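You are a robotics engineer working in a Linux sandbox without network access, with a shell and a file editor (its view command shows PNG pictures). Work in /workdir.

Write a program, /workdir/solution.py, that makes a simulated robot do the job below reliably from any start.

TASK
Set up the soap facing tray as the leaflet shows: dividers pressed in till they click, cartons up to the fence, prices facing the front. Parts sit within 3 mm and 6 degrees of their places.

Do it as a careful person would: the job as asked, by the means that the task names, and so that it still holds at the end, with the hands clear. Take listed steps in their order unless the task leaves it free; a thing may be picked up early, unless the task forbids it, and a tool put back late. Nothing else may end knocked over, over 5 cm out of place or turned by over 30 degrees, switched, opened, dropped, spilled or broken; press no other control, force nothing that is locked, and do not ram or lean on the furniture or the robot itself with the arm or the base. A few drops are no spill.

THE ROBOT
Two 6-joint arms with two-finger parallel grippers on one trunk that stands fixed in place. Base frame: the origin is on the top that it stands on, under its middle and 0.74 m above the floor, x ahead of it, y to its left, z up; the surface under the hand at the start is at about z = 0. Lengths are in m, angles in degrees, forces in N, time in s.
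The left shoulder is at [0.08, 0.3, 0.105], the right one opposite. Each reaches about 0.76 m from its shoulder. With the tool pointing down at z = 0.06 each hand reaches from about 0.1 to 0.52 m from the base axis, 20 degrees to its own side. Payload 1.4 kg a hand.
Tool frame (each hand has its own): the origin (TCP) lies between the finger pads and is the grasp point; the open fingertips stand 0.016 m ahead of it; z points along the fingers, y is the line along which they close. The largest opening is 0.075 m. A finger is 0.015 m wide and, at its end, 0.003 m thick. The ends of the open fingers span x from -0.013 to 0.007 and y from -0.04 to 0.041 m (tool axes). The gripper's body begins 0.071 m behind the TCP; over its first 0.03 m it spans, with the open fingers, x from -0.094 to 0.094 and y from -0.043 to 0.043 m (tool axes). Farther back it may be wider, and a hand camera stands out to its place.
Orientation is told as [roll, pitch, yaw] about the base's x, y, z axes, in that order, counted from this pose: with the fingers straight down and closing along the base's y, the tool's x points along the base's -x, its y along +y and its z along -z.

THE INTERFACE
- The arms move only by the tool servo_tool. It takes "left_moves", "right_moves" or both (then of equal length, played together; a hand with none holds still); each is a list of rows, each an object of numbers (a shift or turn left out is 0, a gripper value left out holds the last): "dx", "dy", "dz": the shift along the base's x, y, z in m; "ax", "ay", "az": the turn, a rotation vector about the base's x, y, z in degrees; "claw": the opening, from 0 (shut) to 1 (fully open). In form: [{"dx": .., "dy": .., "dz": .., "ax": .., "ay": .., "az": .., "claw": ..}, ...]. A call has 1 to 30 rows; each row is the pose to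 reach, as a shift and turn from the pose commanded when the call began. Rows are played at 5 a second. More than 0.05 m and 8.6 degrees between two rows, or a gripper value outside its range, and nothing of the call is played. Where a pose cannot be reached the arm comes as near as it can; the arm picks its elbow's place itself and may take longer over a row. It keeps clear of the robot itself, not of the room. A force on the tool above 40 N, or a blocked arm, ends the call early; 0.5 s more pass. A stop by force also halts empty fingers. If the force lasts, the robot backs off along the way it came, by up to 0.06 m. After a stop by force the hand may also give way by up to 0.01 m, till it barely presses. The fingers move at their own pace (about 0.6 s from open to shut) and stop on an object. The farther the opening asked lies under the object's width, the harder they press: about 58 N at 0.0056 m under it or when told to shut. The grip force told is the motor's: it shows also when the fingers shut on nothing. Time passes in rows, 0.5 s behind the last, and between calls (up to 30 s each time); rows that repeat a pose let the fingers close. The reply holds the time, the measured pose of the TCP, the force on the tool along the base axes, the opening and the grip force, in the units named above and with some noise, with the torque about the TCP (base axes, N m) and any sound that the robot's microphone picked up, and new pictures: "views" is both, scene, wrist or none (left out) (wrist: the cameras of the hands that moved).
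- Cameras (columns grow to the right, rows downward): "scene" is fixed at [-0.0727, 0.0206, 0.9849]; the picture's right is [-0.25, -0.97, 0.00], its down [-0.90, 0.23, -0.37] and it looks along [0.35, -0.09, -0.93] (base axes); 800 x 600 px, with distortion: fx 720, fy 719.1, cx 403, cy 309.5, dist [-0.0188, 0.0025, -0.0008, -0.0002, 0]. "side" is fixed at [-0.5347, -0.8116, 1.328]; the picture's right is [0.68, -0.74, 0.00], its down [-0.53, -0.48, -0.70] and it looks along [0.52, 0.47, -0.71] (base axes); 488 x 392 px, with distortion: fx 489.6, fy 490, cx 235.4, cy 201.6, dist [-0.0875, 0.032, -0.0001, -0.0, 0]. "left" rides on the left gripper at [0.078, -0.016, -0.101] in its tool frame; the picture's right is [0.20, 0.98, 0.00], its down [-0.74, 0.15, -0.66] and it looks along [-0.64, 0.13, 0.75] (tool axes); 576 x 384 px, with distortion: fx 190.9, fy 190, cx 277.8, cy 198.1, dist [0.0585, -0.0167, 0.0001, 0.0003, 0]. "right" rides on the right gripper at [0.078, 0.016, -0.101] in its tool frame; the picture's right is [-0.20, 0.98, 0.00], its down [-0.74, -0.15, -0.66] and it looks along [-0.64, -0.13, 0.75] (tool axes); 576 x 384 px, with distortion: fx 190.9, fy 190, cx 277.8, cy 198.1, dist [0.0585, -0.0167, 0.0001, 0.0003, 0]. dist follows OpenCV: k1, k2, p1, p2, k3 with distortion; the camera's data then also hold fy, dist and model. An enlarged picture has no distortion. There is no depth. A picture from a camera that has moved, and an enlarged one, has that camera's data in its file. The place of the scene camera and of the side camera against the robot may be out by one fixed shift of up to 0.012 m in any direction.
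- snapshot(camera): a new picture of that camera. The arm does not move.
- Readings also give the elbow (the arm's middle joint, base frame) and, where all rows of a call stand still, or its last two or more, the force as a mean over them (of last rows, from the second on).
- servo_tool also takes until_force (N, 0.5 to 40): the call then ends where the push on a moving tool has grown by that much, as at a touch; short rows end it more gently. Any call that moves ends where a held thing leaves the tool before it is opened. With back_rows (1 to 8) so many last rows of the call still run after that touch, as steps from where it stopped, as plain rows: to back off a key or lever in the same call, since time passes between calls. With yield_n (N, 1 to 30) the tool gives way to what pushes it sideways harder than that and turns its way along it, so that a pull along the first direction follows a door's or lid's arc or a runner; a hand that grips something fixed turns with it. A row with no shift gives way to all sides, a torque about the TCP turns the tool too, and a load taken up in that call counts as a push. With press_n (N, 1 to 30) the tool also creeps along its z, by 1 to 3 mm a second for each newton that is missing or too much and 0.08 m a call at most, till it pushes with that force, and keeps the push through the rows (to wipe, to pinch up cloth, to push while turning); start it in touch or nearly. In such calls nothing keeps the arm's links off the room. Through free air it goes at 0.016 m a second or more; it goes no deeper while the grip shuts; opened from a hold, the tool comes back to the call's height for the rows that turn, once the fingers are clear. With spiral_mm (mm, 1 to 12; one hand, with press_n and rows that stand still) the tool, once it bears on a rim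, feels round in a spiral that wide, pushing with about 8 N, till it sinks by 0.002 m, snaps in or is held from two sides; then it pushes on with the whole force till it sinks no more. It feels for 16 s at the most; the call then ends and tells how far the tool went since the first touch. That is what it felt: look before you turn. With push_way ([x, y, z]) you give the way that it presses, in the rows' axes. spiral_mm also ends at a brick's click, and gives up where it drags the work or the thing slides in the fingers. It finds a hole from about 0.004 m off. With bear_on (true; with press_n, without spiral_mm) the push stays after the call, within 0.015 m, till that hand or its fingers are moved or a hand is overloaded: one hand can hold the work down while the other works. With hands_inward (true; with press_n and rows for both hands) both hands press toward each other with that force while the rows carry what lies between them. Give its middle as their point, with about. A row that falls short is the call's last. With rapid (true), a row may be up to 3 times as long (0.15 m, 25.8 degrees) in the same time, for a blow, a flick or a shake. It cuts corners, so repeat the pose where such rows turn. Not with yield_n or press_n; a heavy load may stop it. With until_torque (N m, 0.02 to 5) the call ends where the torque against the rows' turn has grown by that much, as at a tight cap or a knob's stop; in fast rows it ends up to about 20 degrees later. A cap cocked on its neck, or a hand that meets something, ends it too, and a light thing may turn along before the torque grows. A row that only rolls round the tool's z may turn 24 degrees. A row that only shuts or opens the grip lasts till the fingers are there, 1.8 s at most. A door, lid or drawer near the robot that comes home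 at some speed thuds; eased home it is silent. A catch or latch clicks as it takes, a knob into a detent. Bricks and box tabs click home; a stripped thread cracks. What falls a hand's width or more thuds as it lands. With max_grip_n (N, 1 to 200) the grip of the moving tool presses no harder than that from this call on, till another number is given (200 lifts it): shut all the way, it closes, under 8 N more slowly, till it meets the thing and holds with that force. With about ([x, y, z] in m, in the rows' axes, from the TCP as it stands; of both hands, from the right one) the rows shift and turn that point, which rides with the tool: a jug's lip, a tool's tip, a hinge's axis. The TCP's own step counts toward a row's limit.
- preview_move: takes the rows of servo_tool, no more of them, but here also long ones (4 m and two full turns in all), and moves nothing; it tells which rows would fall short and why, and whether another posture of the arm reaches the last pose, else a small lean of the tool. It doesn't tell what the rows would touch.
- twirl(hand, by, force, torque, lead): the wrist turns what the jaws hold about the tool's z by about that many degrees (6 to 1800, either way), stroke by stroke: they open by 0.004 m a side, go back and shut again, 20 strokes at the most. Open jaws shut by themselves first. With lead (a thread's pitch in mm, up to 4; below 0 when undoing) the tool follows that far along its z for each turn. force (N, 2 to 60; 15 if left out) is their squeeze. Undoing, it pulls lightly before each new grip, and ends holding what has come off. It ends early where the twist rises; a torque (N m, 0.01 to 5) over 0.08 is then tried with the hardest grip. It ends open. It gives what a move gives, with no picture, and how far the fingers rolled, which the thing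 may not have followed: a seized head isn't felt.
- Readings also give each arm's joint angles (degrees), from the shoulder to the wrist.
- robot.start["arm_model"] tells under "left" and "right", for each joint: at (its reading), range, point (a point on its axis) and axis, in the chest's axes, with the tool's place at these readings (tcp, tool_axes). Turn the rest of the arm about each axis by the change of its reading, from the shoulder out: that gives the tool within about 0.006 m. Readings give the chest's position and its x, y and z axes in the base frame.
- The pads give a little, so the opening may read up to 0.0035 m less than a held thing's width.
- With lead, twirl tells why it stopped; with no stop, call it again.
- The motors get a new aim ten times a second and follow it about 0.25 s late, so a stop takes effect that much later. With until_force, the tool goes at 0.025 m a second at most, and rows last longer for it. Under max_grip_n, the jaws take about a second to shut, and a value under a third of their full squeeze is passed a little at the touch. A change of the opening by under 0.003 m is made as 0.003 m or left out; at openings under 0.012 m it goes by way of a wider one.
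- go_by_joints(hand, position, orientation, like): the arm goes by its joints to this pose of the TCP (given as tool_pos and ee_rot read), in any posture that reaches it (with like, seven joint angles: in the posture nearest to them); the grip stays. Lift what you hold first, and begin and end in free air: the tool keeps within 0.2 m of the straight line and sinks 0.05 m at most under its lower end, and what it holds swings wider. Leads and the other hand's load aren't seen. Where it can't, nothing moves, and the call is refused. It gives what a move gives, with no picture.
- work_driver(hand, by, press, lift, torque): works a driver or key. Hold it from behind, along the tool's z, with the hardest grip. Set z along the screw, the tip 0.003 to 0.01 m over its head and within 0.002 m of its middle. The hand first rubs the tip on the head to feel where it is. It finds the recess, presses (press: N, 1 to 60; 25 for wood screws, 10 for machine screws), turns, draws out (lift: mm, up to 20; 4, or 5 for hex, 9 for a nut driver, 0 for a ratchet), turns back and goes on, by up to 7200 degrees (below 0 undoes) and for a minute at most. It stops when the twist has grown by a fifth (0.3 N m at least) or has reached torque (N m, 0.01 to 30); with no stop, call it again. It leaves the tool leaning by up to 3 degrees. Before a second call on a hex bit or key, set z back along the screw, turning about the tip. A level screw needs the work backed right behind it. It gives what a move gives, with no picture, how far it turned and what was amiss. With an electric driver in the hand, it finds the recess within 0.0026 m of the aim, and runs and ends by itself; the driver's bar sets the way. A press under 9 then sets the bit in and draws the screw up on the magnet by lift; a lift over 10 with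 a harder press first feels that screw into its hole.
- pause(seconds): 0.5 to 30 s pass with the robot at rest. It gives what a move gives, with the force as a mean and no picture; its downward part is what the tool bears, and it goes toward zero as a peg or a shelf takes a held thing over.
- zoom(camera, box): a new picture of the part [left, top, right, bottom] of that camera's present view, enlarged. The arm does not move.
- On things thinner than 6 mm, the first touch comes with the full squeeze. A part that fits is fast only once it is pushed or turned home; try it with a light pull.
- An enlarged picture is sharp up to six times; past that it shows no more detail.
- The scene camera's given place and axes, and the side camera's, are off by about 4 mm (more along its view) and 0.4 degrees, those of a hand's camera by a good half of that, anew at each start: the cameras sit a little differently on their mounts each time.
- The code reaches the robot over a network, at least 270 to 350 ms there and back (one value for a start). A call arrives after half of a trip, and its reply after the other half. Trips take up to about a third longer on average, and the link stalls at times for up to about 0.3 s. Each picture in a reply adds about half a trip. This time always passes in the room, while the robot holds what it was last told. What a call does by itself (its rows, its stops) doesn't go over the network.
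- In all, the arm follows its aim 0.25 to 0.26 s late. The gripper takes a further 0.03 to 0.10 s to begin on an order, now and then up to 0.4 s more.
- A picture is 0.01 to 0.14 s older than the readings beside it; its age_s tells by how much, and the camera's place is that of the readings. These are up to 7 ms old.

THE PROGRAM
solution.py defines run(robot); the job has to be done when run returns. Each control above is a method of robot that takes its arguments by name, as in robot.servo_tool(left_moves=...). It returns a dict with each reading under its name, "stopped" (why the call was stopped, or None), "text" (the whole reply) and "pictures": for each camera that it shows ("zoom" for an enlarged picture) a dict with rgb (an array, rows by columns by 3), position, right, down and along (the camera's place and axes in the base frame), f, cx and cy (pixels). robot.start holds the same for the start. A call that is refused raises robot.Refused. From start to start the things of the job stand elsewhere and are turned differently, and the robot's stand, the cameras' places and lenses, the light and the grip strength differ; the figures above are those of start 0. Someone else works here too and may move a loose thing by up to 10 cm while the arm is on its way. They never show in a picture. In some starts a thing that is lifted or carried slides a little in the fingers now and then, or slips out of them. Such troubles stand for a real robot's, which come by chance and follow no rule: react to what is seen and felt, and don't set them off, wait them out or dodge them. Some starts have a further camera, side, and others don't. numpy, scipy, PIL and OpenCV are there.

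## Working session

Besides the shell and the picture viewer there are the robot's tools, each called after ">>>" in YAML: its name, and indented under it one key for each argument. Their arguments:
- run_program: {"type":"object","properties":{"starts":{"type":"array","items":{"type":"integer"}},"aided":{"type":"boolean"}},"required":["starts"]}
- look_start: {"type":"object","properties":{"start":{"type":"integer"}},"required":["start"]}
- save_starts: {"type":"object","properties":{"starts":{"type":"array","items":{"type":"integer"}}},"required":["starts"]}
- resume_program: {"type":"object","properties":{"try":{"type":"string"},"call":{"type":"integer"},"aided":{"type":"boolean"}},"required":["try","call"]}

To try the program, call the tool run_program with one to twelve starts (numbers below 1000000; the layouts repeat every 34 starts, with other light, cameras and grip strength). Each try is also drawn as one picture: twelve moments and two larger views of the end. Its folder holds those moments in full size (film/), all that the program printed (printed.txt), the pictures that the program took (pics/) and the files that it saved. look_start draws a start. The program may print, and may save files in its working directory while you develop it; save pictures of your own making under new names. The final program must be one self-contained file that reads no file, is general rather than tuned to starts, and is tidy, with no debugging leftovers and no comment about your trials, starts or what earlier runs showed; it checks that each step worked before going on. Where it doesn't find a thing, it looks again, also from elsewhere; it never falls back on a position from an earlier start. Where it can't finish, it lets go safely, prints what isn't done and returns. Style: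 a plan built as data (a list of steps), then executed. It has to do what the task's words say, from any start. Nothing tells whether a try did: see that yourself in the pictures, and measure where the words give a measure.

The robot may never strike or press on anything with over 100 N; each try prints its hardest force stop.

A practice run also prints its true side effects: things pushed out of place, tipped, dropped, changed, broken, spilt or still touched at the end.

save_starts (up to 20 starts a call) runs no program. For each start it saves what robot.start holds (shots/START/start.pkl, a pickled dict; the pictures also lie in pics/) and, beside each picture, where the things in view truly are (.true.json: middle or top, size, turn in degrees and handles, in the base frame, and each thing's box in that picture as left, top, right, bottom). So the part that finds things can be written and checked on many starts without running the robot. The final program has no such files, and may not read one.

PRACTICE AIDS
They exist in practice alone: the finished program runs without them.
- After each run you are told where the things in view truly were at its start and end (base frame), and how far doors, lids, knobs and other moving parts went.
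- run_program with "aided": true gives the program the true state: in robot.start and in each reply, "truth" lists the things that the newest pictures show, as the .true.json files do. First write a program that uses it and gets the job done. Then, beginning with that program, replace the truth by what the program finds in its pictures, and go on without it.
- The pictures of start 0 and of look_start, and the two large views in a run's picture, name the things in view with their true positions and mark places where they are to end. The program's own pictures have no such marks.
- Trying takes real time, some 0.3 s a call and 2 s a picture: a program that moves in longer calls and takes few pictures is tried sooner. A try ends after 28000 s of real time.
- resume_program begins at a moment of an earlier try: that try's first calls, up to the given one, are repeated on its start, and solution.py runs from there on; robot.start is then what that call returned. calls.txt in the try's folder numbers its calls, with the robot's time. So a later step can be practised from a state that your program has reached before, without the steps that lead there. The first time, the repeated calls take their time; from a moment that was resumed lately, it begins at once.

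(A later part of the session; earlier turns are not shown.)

View /workdir/runs/025_start13/film.png

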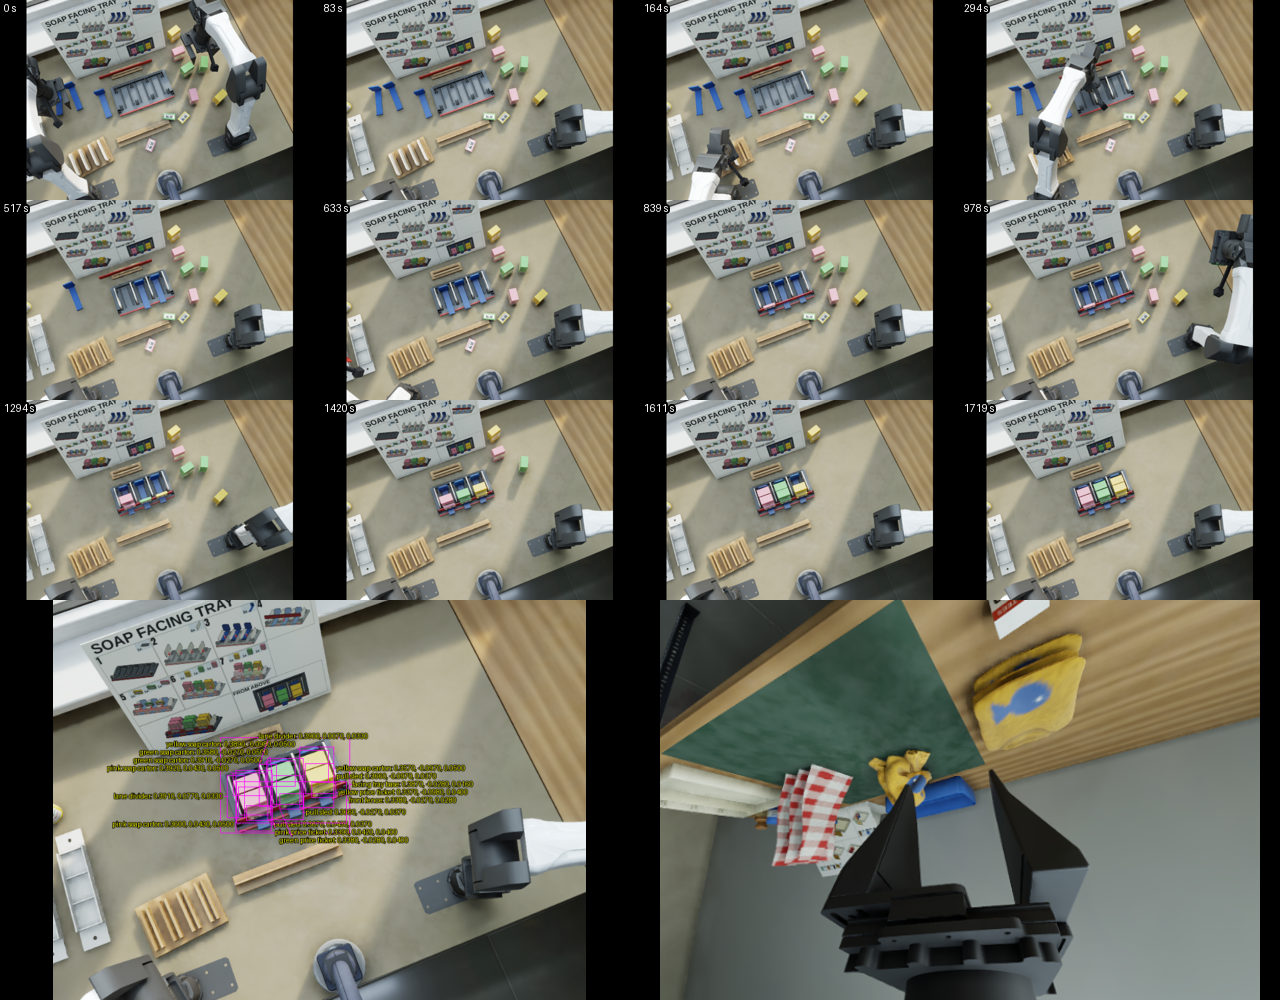

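```bash
cd /workdir && awk -F'[][]' '$2>=425 && $2<=590' runs/025_start13/trace.txt | grep -v "   trim" | cut -c1-250
```

```text
[427]    slip? 0.62 0.66 [-0.6  0.1 -0.5  0.2 -0.3 -0. ]
[427] look r OK sle:0.93/157 div:0.78/147 div:0.94/71 sle:0.90/250 tra:0.81/437 tic:0.62/67 hand [-0.4 -0.8  0.4 -0.  -0.   0.1] grip [-0.7  0.   0.3  0.1  0.6  0. ]  true [-71.5 -48.8  61. ] tilt 2 est-true [ 1.1 -0.1  1.3]
[430] dropped 2 0.43 [  1.2   0.6  16.3  -9.3 -12.7  -9.7] [ 0.9 -0.3  4.4]
[433] pushed [  2.6   1.1  18.1  -4.3 -16.3 -10.8] [1.3 1.3 0.3]
[435]    slip? 0.56 0.57 [ 0.2  0.   0.  -0.  -0.6 -0. ]
[435] look r OK sle:0.93/160 div:0.82/148 div:0.95/68 sle:0.89/260 tra:0.82/466 tic:0.56/68 hand [ 0.5 -1.4 -0.9 -0.2 -0.  -0.1] grip [-0.6  0.   0.1  0.1  0.6 -0.1]  true [-71.5 -45.8  58. ] tilt 1 est-true [ 0.8 -0.1  0.8]
[440]    slip? 0.61 0.7 [-0.8  0.1 -0.6  0.1 -0.3  0.1]
[440] look r OK sle:0.92/163 div:0.80/147 div:0.93/73 sle:0.90/242 tra:0.82/441 tic:0.61/67 hand [ 0.5 -1.1  0.2 -0.  -0.1 -0.1] grip [-0.8 -0.   0.3  0.1  0.6 -0. ]  true [-72.5 -48.8  61. ] tilt 2 est-true [0.4 0.  1.3]
[442] dropped 3 0.45 [ -0.3   1.5   8.2 -22.8  15.6   1.1] [-0.8  0.2  1.3]
[446] down [ 0.1  0.7  1.1 -9.8 -0.1 -0.4] [-3.8 -3.8  2. ]
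[448] slid [-1.  -0.   2.2  0.3 -8.1 -0.4] [ -0.4   0.3   3.    1.1 -13.4 -16.7]
[450] RESULT pink ticket False [-0.4  0.   0.   0.   0.   0. ]
[455]    seated tray 0.79 0.2 [-0.  -0.   0.2] 
[455]    seated fence 0.89 0.2 [0.1 0.6 1. ]  true [ -0.5 -49.   28. ] tilt 0 est-true [ 0.1  0.1 -0.5]
[455]    seated sled 0.72 0.2 [ 0.1 -0.   1.3]  true [-70.8 -20.8  37. ] tilt 0 est-true [ 0.7 -0.6 -0. ]
[455]    seated sled 0.64 0.2 [-0.  -0.  -0.4]  true [ -0.8 -21.   37. ] tilt 0 est-true [ 0.8 -0.3 -0. ]
[455]    seated sled 0.71 0.2 [-0.  -0.  -0.5]  true [ 69.2 -20.2  37. ] tilt 0 est-true [ 0.6  0.1 -0. ]
[455]    seated pink ticket 0.95 0.2 [ -0.1  -0.6 -14.1]  true [-70.5 -48.8  40. ] tilt 0 est-true [ 0.6 -0.7 -0. ]
[455] ===== ('green ticket', (0, -49.4, 40)) 1 988
[455] route 3.0 green ticket [ 0.248 -0.109  0.005] [('right', [[-1.0, -0.0, -0.0], [0.0, 0.98, 0.17], [0.0, -0.01, 0.0]]), ('left', [[0.0, 1.0, 0.0], [0.34, 0.0, -0.94], [-0.0, 0.0, 0.02]])] last  
[457] look r OK tra:0.74/394 tic:0.87/257 sle:0.85/63 car:0.99/99 tic:0.49/254 hand [ 1.   1.8  0.4  0.4 -0.  -0.3] part [-1.8  0.6  0.1 -0.   0.  -0.1]  true [  68.6 -142.3   11. ] tilt 113 est-true [ 1.  -0.1 -5.7]
[459] look r OK tra:0.83/177 tic:0.85/254 car:1.00/24 rai:0.41/190 tic:0.54/304 hand [ 0.9  0.1  0.1 -0.  -0.  -0.2] part [ 2.1 -0.8  0.5 -0.1 -0.1 -0.1]  true [  68.6 -142.3   11. ] tilt 113 est-true [ 1.8  2.  -5.2]
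[461] at grasp [ 0.7 -0.6  0.4 -3.8  0.1 -1.3]
[462] closed 0.0474 0.048
[466]    slip? 0.42 0.43 [ 0.  -2.8 -3.2 -2.6 -0.1  0. ]
[466]    slip? 0.42 0.66 [ -0.7  16.   19.9 -18.2  -0.1   0.1]
[466] SLID
[466] look r OK tra:0.90/53 fen:0.00/11 div:0.61/80 tic:0.87/109 tic:0.42/336 hand [-0.3  0.3  2.4  0.  -0.3  0.4] grip [-0.8 -0.1 -0.1  0.1  0.8  0.1] 
[469] look l FAILED tra:0.53/117 sle:0.99/84 div:0.98/99 fen:0.78/150 tic:0.15/132 hand [ 0.3  0.2 -1.8  0.2  0.  -0.1] part [-1.3 -0.6  2.   0.2  0.2  0.1] 
[470] look l FAILED tra:0.68/310 tic:0.93/185 sle:0.88/93 sle:0.85/118 tic:0.20/63 hand [ 0.8  0.5 -1.7  0.2  0.1 -0.2] part [ 0.1 -0.6  4.9  0.1 -1.  -0.2] 
[470] TROUBLE the left camera does not show the green ticket as expected
[475]    seated tray 0.8 0.2 [-0.   0.  -0.2] 
[475]    seated fence 0.89 0.2 [ 0.  -0.4 -1.2]  true [ -0.4 -49.   28. ] tilt 0 est-true [ 0.5  0.2 -0.5]
[475]    seated sled 0.64 0.2 [-0.1 -0.1 -0.7]  true [-70.8 -20.8  37. ] tilt 0 est-true [ 0.7 -0.7 -0. ]
[475]    seated sled 0.59 0.2 [0.1 0.  0.5]  true [ -0.8 -21.   37. ] tilt 0 est-true [ 0.7 -0.2 -0. ]
[475]    seated sled 0.72 0.2 [ 0.  -0.   0.2]  true [ 69.2 -20.2  37. ] tilt 0 est-true [ 0.6  0.1 -0. ]
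[475]    seated pink ticket 0.93 0.2 [-0. -0. -0.]  true [-70.5 -48.8  40. ] tilt 0 est-true [ 0.6 -0.7 -0. ]
[475] ===== ('green ticket', (0, -49.4, 40)) 2 1065
[475] route 3.0 green ticket [ 0.297 -0.447  0.231] [('right', [[-1.0, 0.0, -0.0], [0.0, 0.87, 0.49], [0.0, -0.02, -0.03]]), ('left', [[0.0, 1.0, 0.0], [0.64, 0.0, -0.77], [-0.01, 0.0, 0.02]])] last  
[477]    slip? 0.45 0.78 [ -0.8  17.3  21.3 -17.7  -0.1   0. ]
[477] SLID
[477] look r OK tra:0.84/69 fen:0.78/53 sle:0.87/30 div:0.72/68 tic:0.45/321 hand [ 0.6 -2.5  1.2 -0.2 -0.1 -0.3] grip [-0.5 -0.2 -0.6  0.1  1.1  0.1] 
[480] look l FAILED tra:0.65/259 tic:0.99/78 fen:0.83/190 sle:0.83/131 tic:0.17/100 hand [-0.4  0.5 -1.6  0.2  0.  -0.2] part [-1.4 -0.2  0.3  0.  -0.1  0. ] 
[481] look l FAILED tra:0.65/363 tic:0.99/181 fen:0.79/188 sle:0.89/96 tic:0.28/52 hand [-0.3  0.5 -1.9  0.2 -0.  -0.2] part [-2.1 -0.9  3.7 -0.1 -0.6  0. ] 
[481] TROUBLE the left camera does not show the green ticket as expected
[486]    seated tray 0.8 0.2 [ 0.  -0.   0.2] 
[486]    seated fence 0.82 0.2 [-0.1  0.6  0.6]  true [ -0.5 -49.   28. ] tilt 0 est-true [-0.   0.1 -0.5]
[486]    seated sled 0.69 0.2 [ 0.1 -0.  -0.1]  true [-70.8 -20.8  37. ] tilt 0 est-true [ 0.8 -0.6 -0. ]
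[486]    seated sled 0.59 0.2 [-0.   0.   0.5]  true [ -0.8 -21.   37. ] tilt 0 est-true [ 0.7 -0.2 -0. ]
[486]    seated sled 0.72 0.2 [-0.   0.  -0.1]  true [ 69.2 -20.2  37. ] tilt 0 est-true [ 0.6  0.1 -0. ]
[486]    seated pink ticket 0.93 0.2 [-0.   0.   0.2]  true [-70.5 -48.8  40. ] tilt 0 est-true [ 0.6 -0.7 -0. ]
[486] ===== ('green ticket', (0, -49.4, 40)) 3 1108
[486] route 3.2 green ticket [ 0.299 -0.451  0.232] [('right', [[-1.0, -0.0, -0.0], [-0.0, 0.88, 0.48], [0.0, -0.02, -0.03]]), ('left', [[-1.0, -0.0, -0.0], [0.0, 0.34, -0.94], [0.0, -0.0, 0.02]])] last  
[488]    slip? 0.35 0.34 [ -1.1  25.2  16.9 -27.9  -0.1   0.2]
[488]    slip? 0.35 0.05 [ -0.8   8.4   4.6 -68.   -0.1  -0.1]
[488] look r FAILED rac:0.53/193 tic:0.35/314 hand [-0.6 -0.5 -1.5  0.   0.3  0.1] grip [-0.5 -0.1 -0.5  0.1  1.1  0. ]  true [-87.2 -74.  152. ] tilt 71 est-true [-4.1  0.5 -1. ]
[489]    slip? 0.38 0.37 [ -0.9  23.5  13.9 -28.8  -0.    0.1]
[489]    slip? 0.38 0.45 [ -1.8  29.1  11.4 -69.2  -0.2   0.3]
[489] look r FAILED rac:0.58/497 tic:0.38/250 hand [-0.7 -0.3 -1.5  0.1  0.1  0.2] grip [-0.8 -0.1 -0.3  0.   0.7  0. ]  true [-87.2 -74.  152. ] tilt 71 est-true [-4.8  0.2 -0.9]
[489] TROUBLE the right camera does not show the green ticket as expected
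[492]    seated tray 0.8 0.2 [-0.   0.  -0.1] 
[492]    seated fence 0.92 0.2 [ 0.1  0.4 -0.1]  true [ -0.5 -49.   28. ] tilt 0 est-true [-0.4  0.2 -0.5]
[492]    seated sled 0.72 0.2 [-0.   0.1 -0.7]  true [-70.8 -20.8  37. ] tilt 0 est-true [ 0.7 -0.6 -0. ]
[492]    seated sled 0.61 0.2 [-0.  -0.1 -0.6]  true [ -0.8 -21.   37. ] tilt 0 est-true [ 0.8 -0.2 -0. ]
[492]    seated sled 0.7 0.2 [ 0.  -0.  -0.3]  true [ 69.2 -20.2  37. ] tilt 0 est-true [ 0.7  0.1 -0. ]
[492]    seated pink ticket 0.92 0.2 [ 0.  -0.  -0.4]  true [-70.5 -48.8  40. ] tilt 0 est-true [ 0.7 -0.7 -0. ]
[492] ===== ('green ticket', (0, -49.4, 40)) 4 1135
[492] route 3.2 green ticket [ 0.298 -0.448  0.234] [('right', [[-1.0, -0.0, -0.0], [-0.0, 0.88, 0.48], [0.0, -0.02, -0.03]]), ('left', [[-1.0, -0.0, -0.0], [0.0, 0.34, -0.94], [0.0, -0.0, 0.02]])] last  
[494]    slip? 0.36 0.36 [ -1.4  24.3  15.9 -27.2  -0.2   0.2]
[494]    slip? 0.36 0.25 [ -0.3   9.4  18.1 -34.3  -0.1  -0.1]
[494] look r FAILED rac:0.53/177 tic:0.36/313 hand [-0.6 -0.5 -1.4  0.   0.2  0.1] grip [-0.8 -0.2 -0.3  0.1  0.9  0.1]  true [-86.2 -72.  152. ] tilt 71 est-true [-4.8  0.6 -0.2]
[495]    slip? 0.38 0.49 [ -0.9  21.8  12.  -28.1  -0.1  -0.1]
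[495]    slip? 0.38 0.46 [ -1.7  30.2  12.1 -69.5  -0.1  -0.1]
[495] look r FAILED rac:0.57/500 tic:0.38/251 hand [-0.7 -0.5 -1.5  0.1  0.1  0.2] grip [-0.8 -0.2 -0.3 -0.1  0.3  0.1]  true [-86.2 -72.  152. ] tilt 71 est-true [-4.9  0.5 -0.2]
[495] TROUBLE the right camera does not show the green ticket as expected
[498]    seated tray 0.8 0.2 [-0.  0.  0.] 
[498]    seated fence 0.8 0.2 [-0.1 -0.7  0.2]  true [ -0.5 -49.   28. ] tilt 0 est-true [ 0.3  0.1 -0.5]
[498]    seated sled 0.66 0.2 [0.  0.1 2.9]  true [-70.8 -20.8  37. ] tilt 0 est-true [ 0.6 -0.6 -0. ]
[498]    seated sled 0.63 0.2 [ 0.  0. -1.]  true [ -0.8 -21.   37. ] tilt 0 est-true [ 0.7 -0.2 -0. ]
[498]    seated sled 0.68 0.2 [0.  0.  0.8]  true [ 69.2 -20.2  37. ] tilt 0 est-true [ 0.7  0.1 -0. ]
[498]    seated pink ticket 0.94 0.2 [0.  0.  0.6]  true [-70.5 -48.8  40. ] tilt 0 est-true [ 0.6 -0.7 -0. ]
[498] ===== ('green ticket', (0, -49.4, 40)) 5 1160
[498] route 3.2 green ticket [ 0.299 -0.449  0.234] [('right', [[-1.0, -0.0, -0.0], [-0.0, 0.88, 0.48], [0.0, -0.02, -0.03]]), ('left', [[-1.0, -0.0, -0.0], [0.0, 0.34, -0.94], [0.0, -0.0, 0.02]])] last  
[500]    slip? 0.38 0.37 [ -1.3  23.3  14.8 -28.1  -0.3   0.1]
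[500]    slip? 0.38 0.34 [ -0.8  10.3   5.  -66.7  -0.1   0. ]
[500] look r FAILED rac:0.54/193 tic:0.38/311 hand [-0.4 -0.5 -1.5 -0.   0.2  0. ] grip [-0.8 -0.1 -0.3  0.1  1.   0.1]  true [-85.2 -73.  151. ] tilt 71 est-true [-4.9  0.7 -0.5]
[501]    slip? 0.41 0.47 [ -0.9  20.1  10.6 -28.1  -0.1  -0. ]
[501]    slip? 0.41 0.35 [ -2.1  28.2   9.3 -74.3  -0.2   0.4]
[501] look r OK rac:0.56/499 tic:0.41/251 hand [-0.6 -0.6 -1.4  0.1  0.1  0.2] grip [-0.8 -0.2 -0.3 -0.   0.4  0.1]  true [-85.2 -73.  151. ] tilt 71 est-true [-5.   0.5 -0.4]
[503] look l FAILED tra:0.91/84 tic:0.00/0 sle:0.00/0 div:0.00/0 tic:0.19/31 hand [-1.  -2.2  1.3 -0.4 -0.1 -0.4] part [-0.  -0.6 -0.1 -0.2 -0.   0.1]  true [-85.2 -73.  151. ] tilt 71 est-true [-3.5  0.9 -2.1]
[504] look l FAILED tra:0.86/56 tic:0.00/0 sle:0.00/0 div:0.00/0 tic:0.29/21 hand [-1.5 -2.   1.4 -0.3 -0.1 -0.5] part [-0.  -0.7 -0.3 -0.8 -0.1  0.7]  true [-85.2 -73.  151. ] tilt 71 est-true [-3.4  0.9 -2.3]
[504] TROUBLE the left camera does not show the green ticket as expected
[508]    seated tray 0.8 0.2 [ 0.  -0.   0.1] 
[508]    seated fence 0.91 0.2 [0.1 0.5 0.2]  true [ -0.5 -49.   28. ] tilt 0 est-true [-0.2  0.2 -0.5]
[508]    seated sled 0.66 0.2 [-0.  -0.1 -2.1]  true [-70.8 -20.8  37. ] tilt 0 est-true [ 0.7 -0.7 -0. ]
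[508]    seated sled 0.57 0.2 [ 0.  -0.   0.8]  true [ -0.8 -21.   37. ] tilt 0 est-true [ 0.7 -0.2 -0. ]
[508]    seated sled 0.69 0.2 [-0.1 -0.  -0.6]  true [ 69.2 -20.2  37. ] tilt 0 est-true [ 0.7  0.1 -0. ]
[508]    seated pink ticket 0.92 0.2 [-0.  -0.  -0.6]  true [-70.5 -48.8  40. ] tilt 0 est-true [ 0.7 -0.7 -0. ]
[508] ===== ('green ticket', (0, -49.4, 40)) 6 1201
[508] route 4.2 green ticket [ 0.276 -0.437  0.243] [('right', [[-1.0, 0.0, -0.0], [0.0, 0.98, 0.18], [-0.0, -0.01, 0.0]]), ('left', [[0.0, 1.0, 0.0], [0.34, 0.0, -0.94], [-0.0, 0.0, 0.02]])] last  
[510]    slip? 0.42 0.37 [ 0.  -2.8 -3.3 -5.6  0.   0.1]
[510]    slip? 0.42 0.46 [ -0.1   6.4  12.3 -29.6   0.8   0.4]
[510] look r OK tra:0.86/53 fen:0.00/11 div:0.65/90 tic:0.75/64 tic:0.42/336 hand [ 1.4 -1.4  0.9 -0.1 -0.3 -0.3] grip [-0.6 -0.1 -0.5  0.1  1.1  0. ]  true [ 31.5 -40.7 132. ] tilt 72 est-true [-4.4  1.8 -1.6]
[513] look l OK tra:0.64/206 sle:0.86/127 div:0.97/90 div:0.93/104 tic:0.53/53 hand [-0.1  0.2 -1.1  0.3 -0.  -0.1] part [-1.  -0.5  0.4 -0.1 -0.2 -0.1]  true [ 31.5 -40.7 131. ] tilt 72 est-true [-3.9  0.7 -1. ]
[515] look l OK tra:0.63/196 sle:0.83/138 div:0.99/69 div:0.93/104 tic:0.62/65 hand [-0.9 -0.4 -0.1 -0.   0.1 -0.2] part [ 0.2 -0.1  0.7  0.1 -0.1  0.1]  true [ 31.5 -40.7 131. ] tilt 72 est-true [-3.8  0.9 -0.4]
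[517] closed 0.013 0.010400000000000001
[520]    slip? 0.34 0.71 [ 1.9  0.1 -7.2 -0.2 -7.8 -0.4]
[520] SLID
[520] look l OK tra:0.57/177 sle:0.79/121 div:0.95/111 sle:0.87/95 tic:0.34/126 hand [-0.5 -0.4 -0.4 -0.   0.1 -0.2] grip [ 0.3 -0.6  0.4  0.2 -0.1 -0.4]  true [ 36.4 -39.6 125. ] tilt 57 est-true [-1.5  1.3  2.8]
[523]    slip? 0.35 0.65 [-1.5 -0.6 -8.2 -0.6 -3.9 -0.4]
[523] SLID
[523] look l OK sle:0.90/220 fen:0.50/125 tic:0.80/40 div:0.92/87 tra:0.67/612 tic:0.35/96 hand [ 1.7  0.1 -0.4  0.2 -0.4  0.2] grip [-0.1 -0.5  0.1  0.2  0.3 -0.3]  true [ -3.5 -48.  118. ] tilt 8 est-true [ 0.9 -1.1  2.7]
[525] descent (0, 0.0223) [ 1.3 -0.3 -1.1  6.5  1.5  2.9] [ 3.1 -4.4  0.9]
[526]    slip? 0.37 0.75 [-2.9 -1.  -7.  -0.9 -1.9 -0.4]
[526] SLID
[526] look l OK sle:0.91/171 fen:0.85/35 div:0.96/77 div:0.96/148 tra:0.71/445 tic:0.37/81 hand [-0.6 -1.3 -0.7  0.1 -0.1 -0.3] grip [ 0.8 -0.3  0.1  0.3 -0.1 -0.3]  true [  0.5 -49.   58. ] tilt 5 est-true [-1.2 -0.4  3.6]
[529]    slip? 0.46 0.75 [-2.7 -1.1 -6.2 -1.1 -2.8 -0.5]
[529] SLID
[529] look l OK sle:0.91/176 fen:0.79/34 div:0.96/77 div:0.96/150 tra:0.67/406 tic:0.46/82 hand [ 0.7  0.3 -0.1  0.   0.   0.1] grip [ 1.2 -0.3 -0.   0.3  0.  -0.5]  true [  1.5 -48.   58. ] tilt 3 est-true [-2.  -1.4  4. ]
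[535] dropped 0 0.31 [ -0.5   0.3  14.2 -15.7   2.9   0.2] [-1.5  2.1  1.3]
[538] pushed [ -1.3  -1.3  15.4 -15.7   1.1  -1. ] [ 5.8 -5.8  2.6]
[540]    slip? 0.4 0.77 [-3.5 -1.  -7.6 -1.3 -0.1 -0.3]
[540] SLID
[540] look l OK sle:0.91/175 fen:0.78/35 div:0.99/78 div:0.96/151 tra:0.68/411 tic:0.40/83 hand [ 0.8  0.5 -0.2  0.1 -0.   0. ] grip [ 0.8 -0.3 -0.   0.2 -0.1 -0.3]  true [  2.5 -49.   56. ] tilt 3 est-true [-2.4 -0.6  3.4]
[544]    slip? 0.37 0.74 [-3.1 -0.9 -8.4 -1.5  0.7 -0.3]
[544] SLID
[544] look l OK sle:0.90/179 fen:0.82/39 div:0.99/80 div:0.95/156 tra:0.69/414 tic:0.37/82 hand [-0.1 -0.3 -0.  -0.   0.  -0. ] grip [ 0.8 -0.2  0.1  0.1 -0.3 -0.3]  true [  3.5 -49.   58. ] tilt 3 est-true [-2.1 -0.7  2.5]
[546] dropped 1 0.39 [-0.2  0.6 12.1 35.3 15.1 -1.9] [-5.7  6.6 -1.5]
[549] pushed [ 0.2 -0.7 13.  29.9 12.3 -2.3] [ 5.1 -5.   1.2]
[551]    slip? 0.37 0.73 [-1.2 -0.7 -9.1 -1.6 -0.7 -0.3]
[551] SLID
[551] look l OK sle:0.89/177 fen:0.77/39 div:0.99/78 div:0.95/155 tra:0.67/413 tic:0.37/82 hand [ 0.5  0.  -0.3  0.1 -0.   0. ] grip [ 1.1 -0.2 -0.1  0.1  0.2 -0.3]  true [  2.5 -48.   58. ] tilt 2 est-true [-0.5 -0.3  1.6]
[556] dropped 2 0.27 [ 1.  -1.7 15.7  8.6  7.1 -4. ] [-1.8  1.5  4.3]
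[559] pushed [ 1.2 -1.4 16.5  8.7  8.6 -1.1] [-1.5  0.5 -0.9]
[561]    slip? 0.37 0.79 [-1.7 -0.6 -9.7 -1.9 -0.1 -0.4]
[561] SLID
[561] look l OK sle:0.90/179 fen:0.68/54 div:0.99/79 div:0.91/154 tra:0.68/415 tic:0.37/82 hand [ 0.  -0.4 -0.5  0.1 -0.  -0. ] grip [ 0.3 -0.3  0.1 -0.1 -0.4 -0.3]  true [  2.5 -48.   60. ] tilt 2 est-true [-0.2 -0.   1.1]
[563]    slip? 0.41 0.78 [-1.4 -0.6 -9.2 -1.9  0.1 -0.5]
[563] SLID
[563] look l OK sle:0.91/175 fen:0.62/34 div:0.99/78 div:0.95/150 tra:0.69/413 tic:0.41/82 hand [ 1.   0.1  0.1  0.  -0.1  0.1] grip [ 1.  -0.3  0.1  0.  -0.1 -0.3]  true [  0.5 -49.   60. ] tilt 2 est-true [-0.7 -0.6  0.9]
[566] dropped 3 0.33 [-1.4  0.8 11.4 31.5 25.8  1.4] [-1.4  0.7  2.4]
[569] pushed [-0.5  0.8 12.1 29.8 27.7  2.6] [ 3.7 -4.1  1.5]
[571]    slip? 0.41 0.84 [-0.7 -0.4 -9.7 -2.  -0.5 -0.5]
[571] SLID
[571] look l OK sle:0.91/172 fen:0.80/32 div:0.99/77 div:0.94/150 tra:0.68/425 tic:0.41/82 hand [ 0.6  0.1 -0.9  0.1 -0.  -0. ] grip [ 1.  -0.3  0.   0.   0.  -0.2]  true [  0.5 -49.   58. ] tilt 2 est-true [ 0.1 -0.2  1. ]
[577] dropped 4 0.37 [-0.8 -0.4 10.1 19.5 34.1 -5.5] [-0.7  0.6  2.3]
[582] down [-0.  -0.4 -0.6 -1.4  6.4 -3.2] [-1.5  2.7  3.7]
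[583] slid [ 0.6 -0.2  0.1 -4.8 -1.5 -4.3] [ 0.6 -0.2  0.1 -4.8 -1.5 -4.3]
[585] RESULT green ticket False [0.6 0.  0.  0.  0.  0. ]
[590]    seated tray 0.79 0.2 [-0.  -0.   0.1] 
[590]    seated fence 0.77 0.2 [-0.1 -0.8 -0. ]  true [ -0.5 -49.   28. ] tilt 0 est-true [ 0.6  0.  -0.5]
[590]    seated sled 0.66 0.2 [0.1 0.1 0.2]  true [-70.8 -20.8  37. ] tilt 0 est-true [ 0.6 -0.6 -0. ]
[590]    seated sled 0.62 0.2 [ 0.1  0.  -0.2]  true [ -0.8 -21.   37. ] tilt 0 est-true [ 0.7 -0.1 -0. ]
[590]    seated sled 0.73 0.2 [0.1 0.1 0. ]  true [ 69.2 -20.2  37. ] tilt 0 est-true [ 0.6  0.2 -0. ]
[590]    seated pink ticket 0.91 0.2 [-0.2 -0.3  5. ]  true [-69.5 -48.8  40. ] tilt 0 est-true [-0.1 -1.  -0. ]
[590]    seated green ticket 0.86 0.2 [-0.1 -0.3 -2.8]  true [  0.5 -49.   40. ] tilt 0 est-true [ 0.3 -0.5 -0. ]
[590] ===== ('yellow ticket', (70, -49.4, 40)) 1 1392
[590] route 2.6 yellow ticket [ 0.223 -0.164  0.005] [('left', [[1.0, 0.0, 0.0], [0.0, 1.0, 0.0], [0.0, -0.01, -0.01]]), ('right', [[-0.0, -1.0, -0.0], [-0.17, 0.0, -0.98], [0.0, 0.0, 0.02]])] last  
```

```bash
cd /workdir && ls runs/025_start13/looks | tr '\n' ' ' | cut -c1-1500; python - <<'EOF'
import cv2, numpy as np
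ims=[cv2.imread(f'/workdir/runs/025_start13/looks/{k:04d}.jpg') for k in (457,459,466,469,488,513,520,529,571)]
ims=[cv2.resize(i,(600,int(600*i.shape[0]/i.shape[1]))) for i in ims]
h=max(i.shape[0] for i in ims)
ims=[np.pad(i,((0,h-i.shape[0]),(0,0),(0,0))) for i in ims]
cv2.imwrite('/workdir/v/a.png',np.vstack([np.hstack(ims[k:k+3]) for k in (0,3,6)]))
EOF
```

```text
0022.jpg 0024.jpg 0026.jpg 0030.jpg 0032.jpg 0034.jpg 0039.jpg 0041.jpg 0048.jpg 0051.jpg 0056.jpg 0073.jpg 0075.jpg 0084.jpg 0087.jpg 0092.jpg 0113.jpg 0115.jpg 0122.jpg 0125.jpg 0127.jpg 0134.jpg 0139.jpg 0141.jpg 0148.jpg 0151.jpg 0171.jpg 0173.jpg 0182.jpg 0185.jpg 0188.jpg 0205.jpg 0207.jpg 0214.jpg 0217.jpg 0220.jpg 0226.jpg 0231.jpg 0253.jpg 0255.jpg 0262.jpg 0265.jpg 0267.jpg 0279.jpg 0281.jpg 0290.jpg 0293.jpg 0298.jpg 0313.jpg 0315.jpg 0325.jpg 0328.jpg 0343.jpg 0346.jpg 0350.jpg 0369.jpg 0371.jpg 0379.jpg 0382.jpg 0387.jpg 0392.jpg 0395.jpg 0398.jpg 0400.jpg 0407.jpg 0410.jpg 0424.jpg 0427.jpg 0435.jpg 0440.jpg 0457.jpg 0459.jpg 0466.jpg 0469.jpg 0470.jpg 0477.jpg 0480.jpg 0481.jpg 0488.jpg 0489.jpg 0494.jpg 0495.jpg 0500.jpg 0501.jpg 0503.jpg 0504.jpg 0510.jpg 0513.jpg 0515.jpg 0520.jpg 0523.jpg 0526.jpg 0529.jpg 0540.jpg 0544.jpg 0551.jpg 0561.jpg 0563.jpg 0571.jpg 0593.jpg 0595.jpg 0603.jpg 0606.jpg 0610.jpg 0617.jpg 0621.jpg 0624.jpg 0640.jpg 0642.jpg 0649.jpg 0654.jpg 0659.jpg 0678.jpg 0680.jpg 0687.jpg 0694.jpg 0696.jpg 0700.jpg 0716.jpg 0718.jpg 0725.jpg 0732.jpg 0737.jpg 0748.jpg 0750.jpg 0757.jpg 0765.jpg 0770.jpg 0787.jpg 0789.jpg 0796.jpg 0801.jpg 0806.jpg 0825.jpg 0826.jpg 0834.jpg 0837.jpg 0856.jpg 0857.jpg 0863.jpg 0867.jpg 0883.jpg 0885.jpg 0895.jpg 0900.jpg 0903.jpg 
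```

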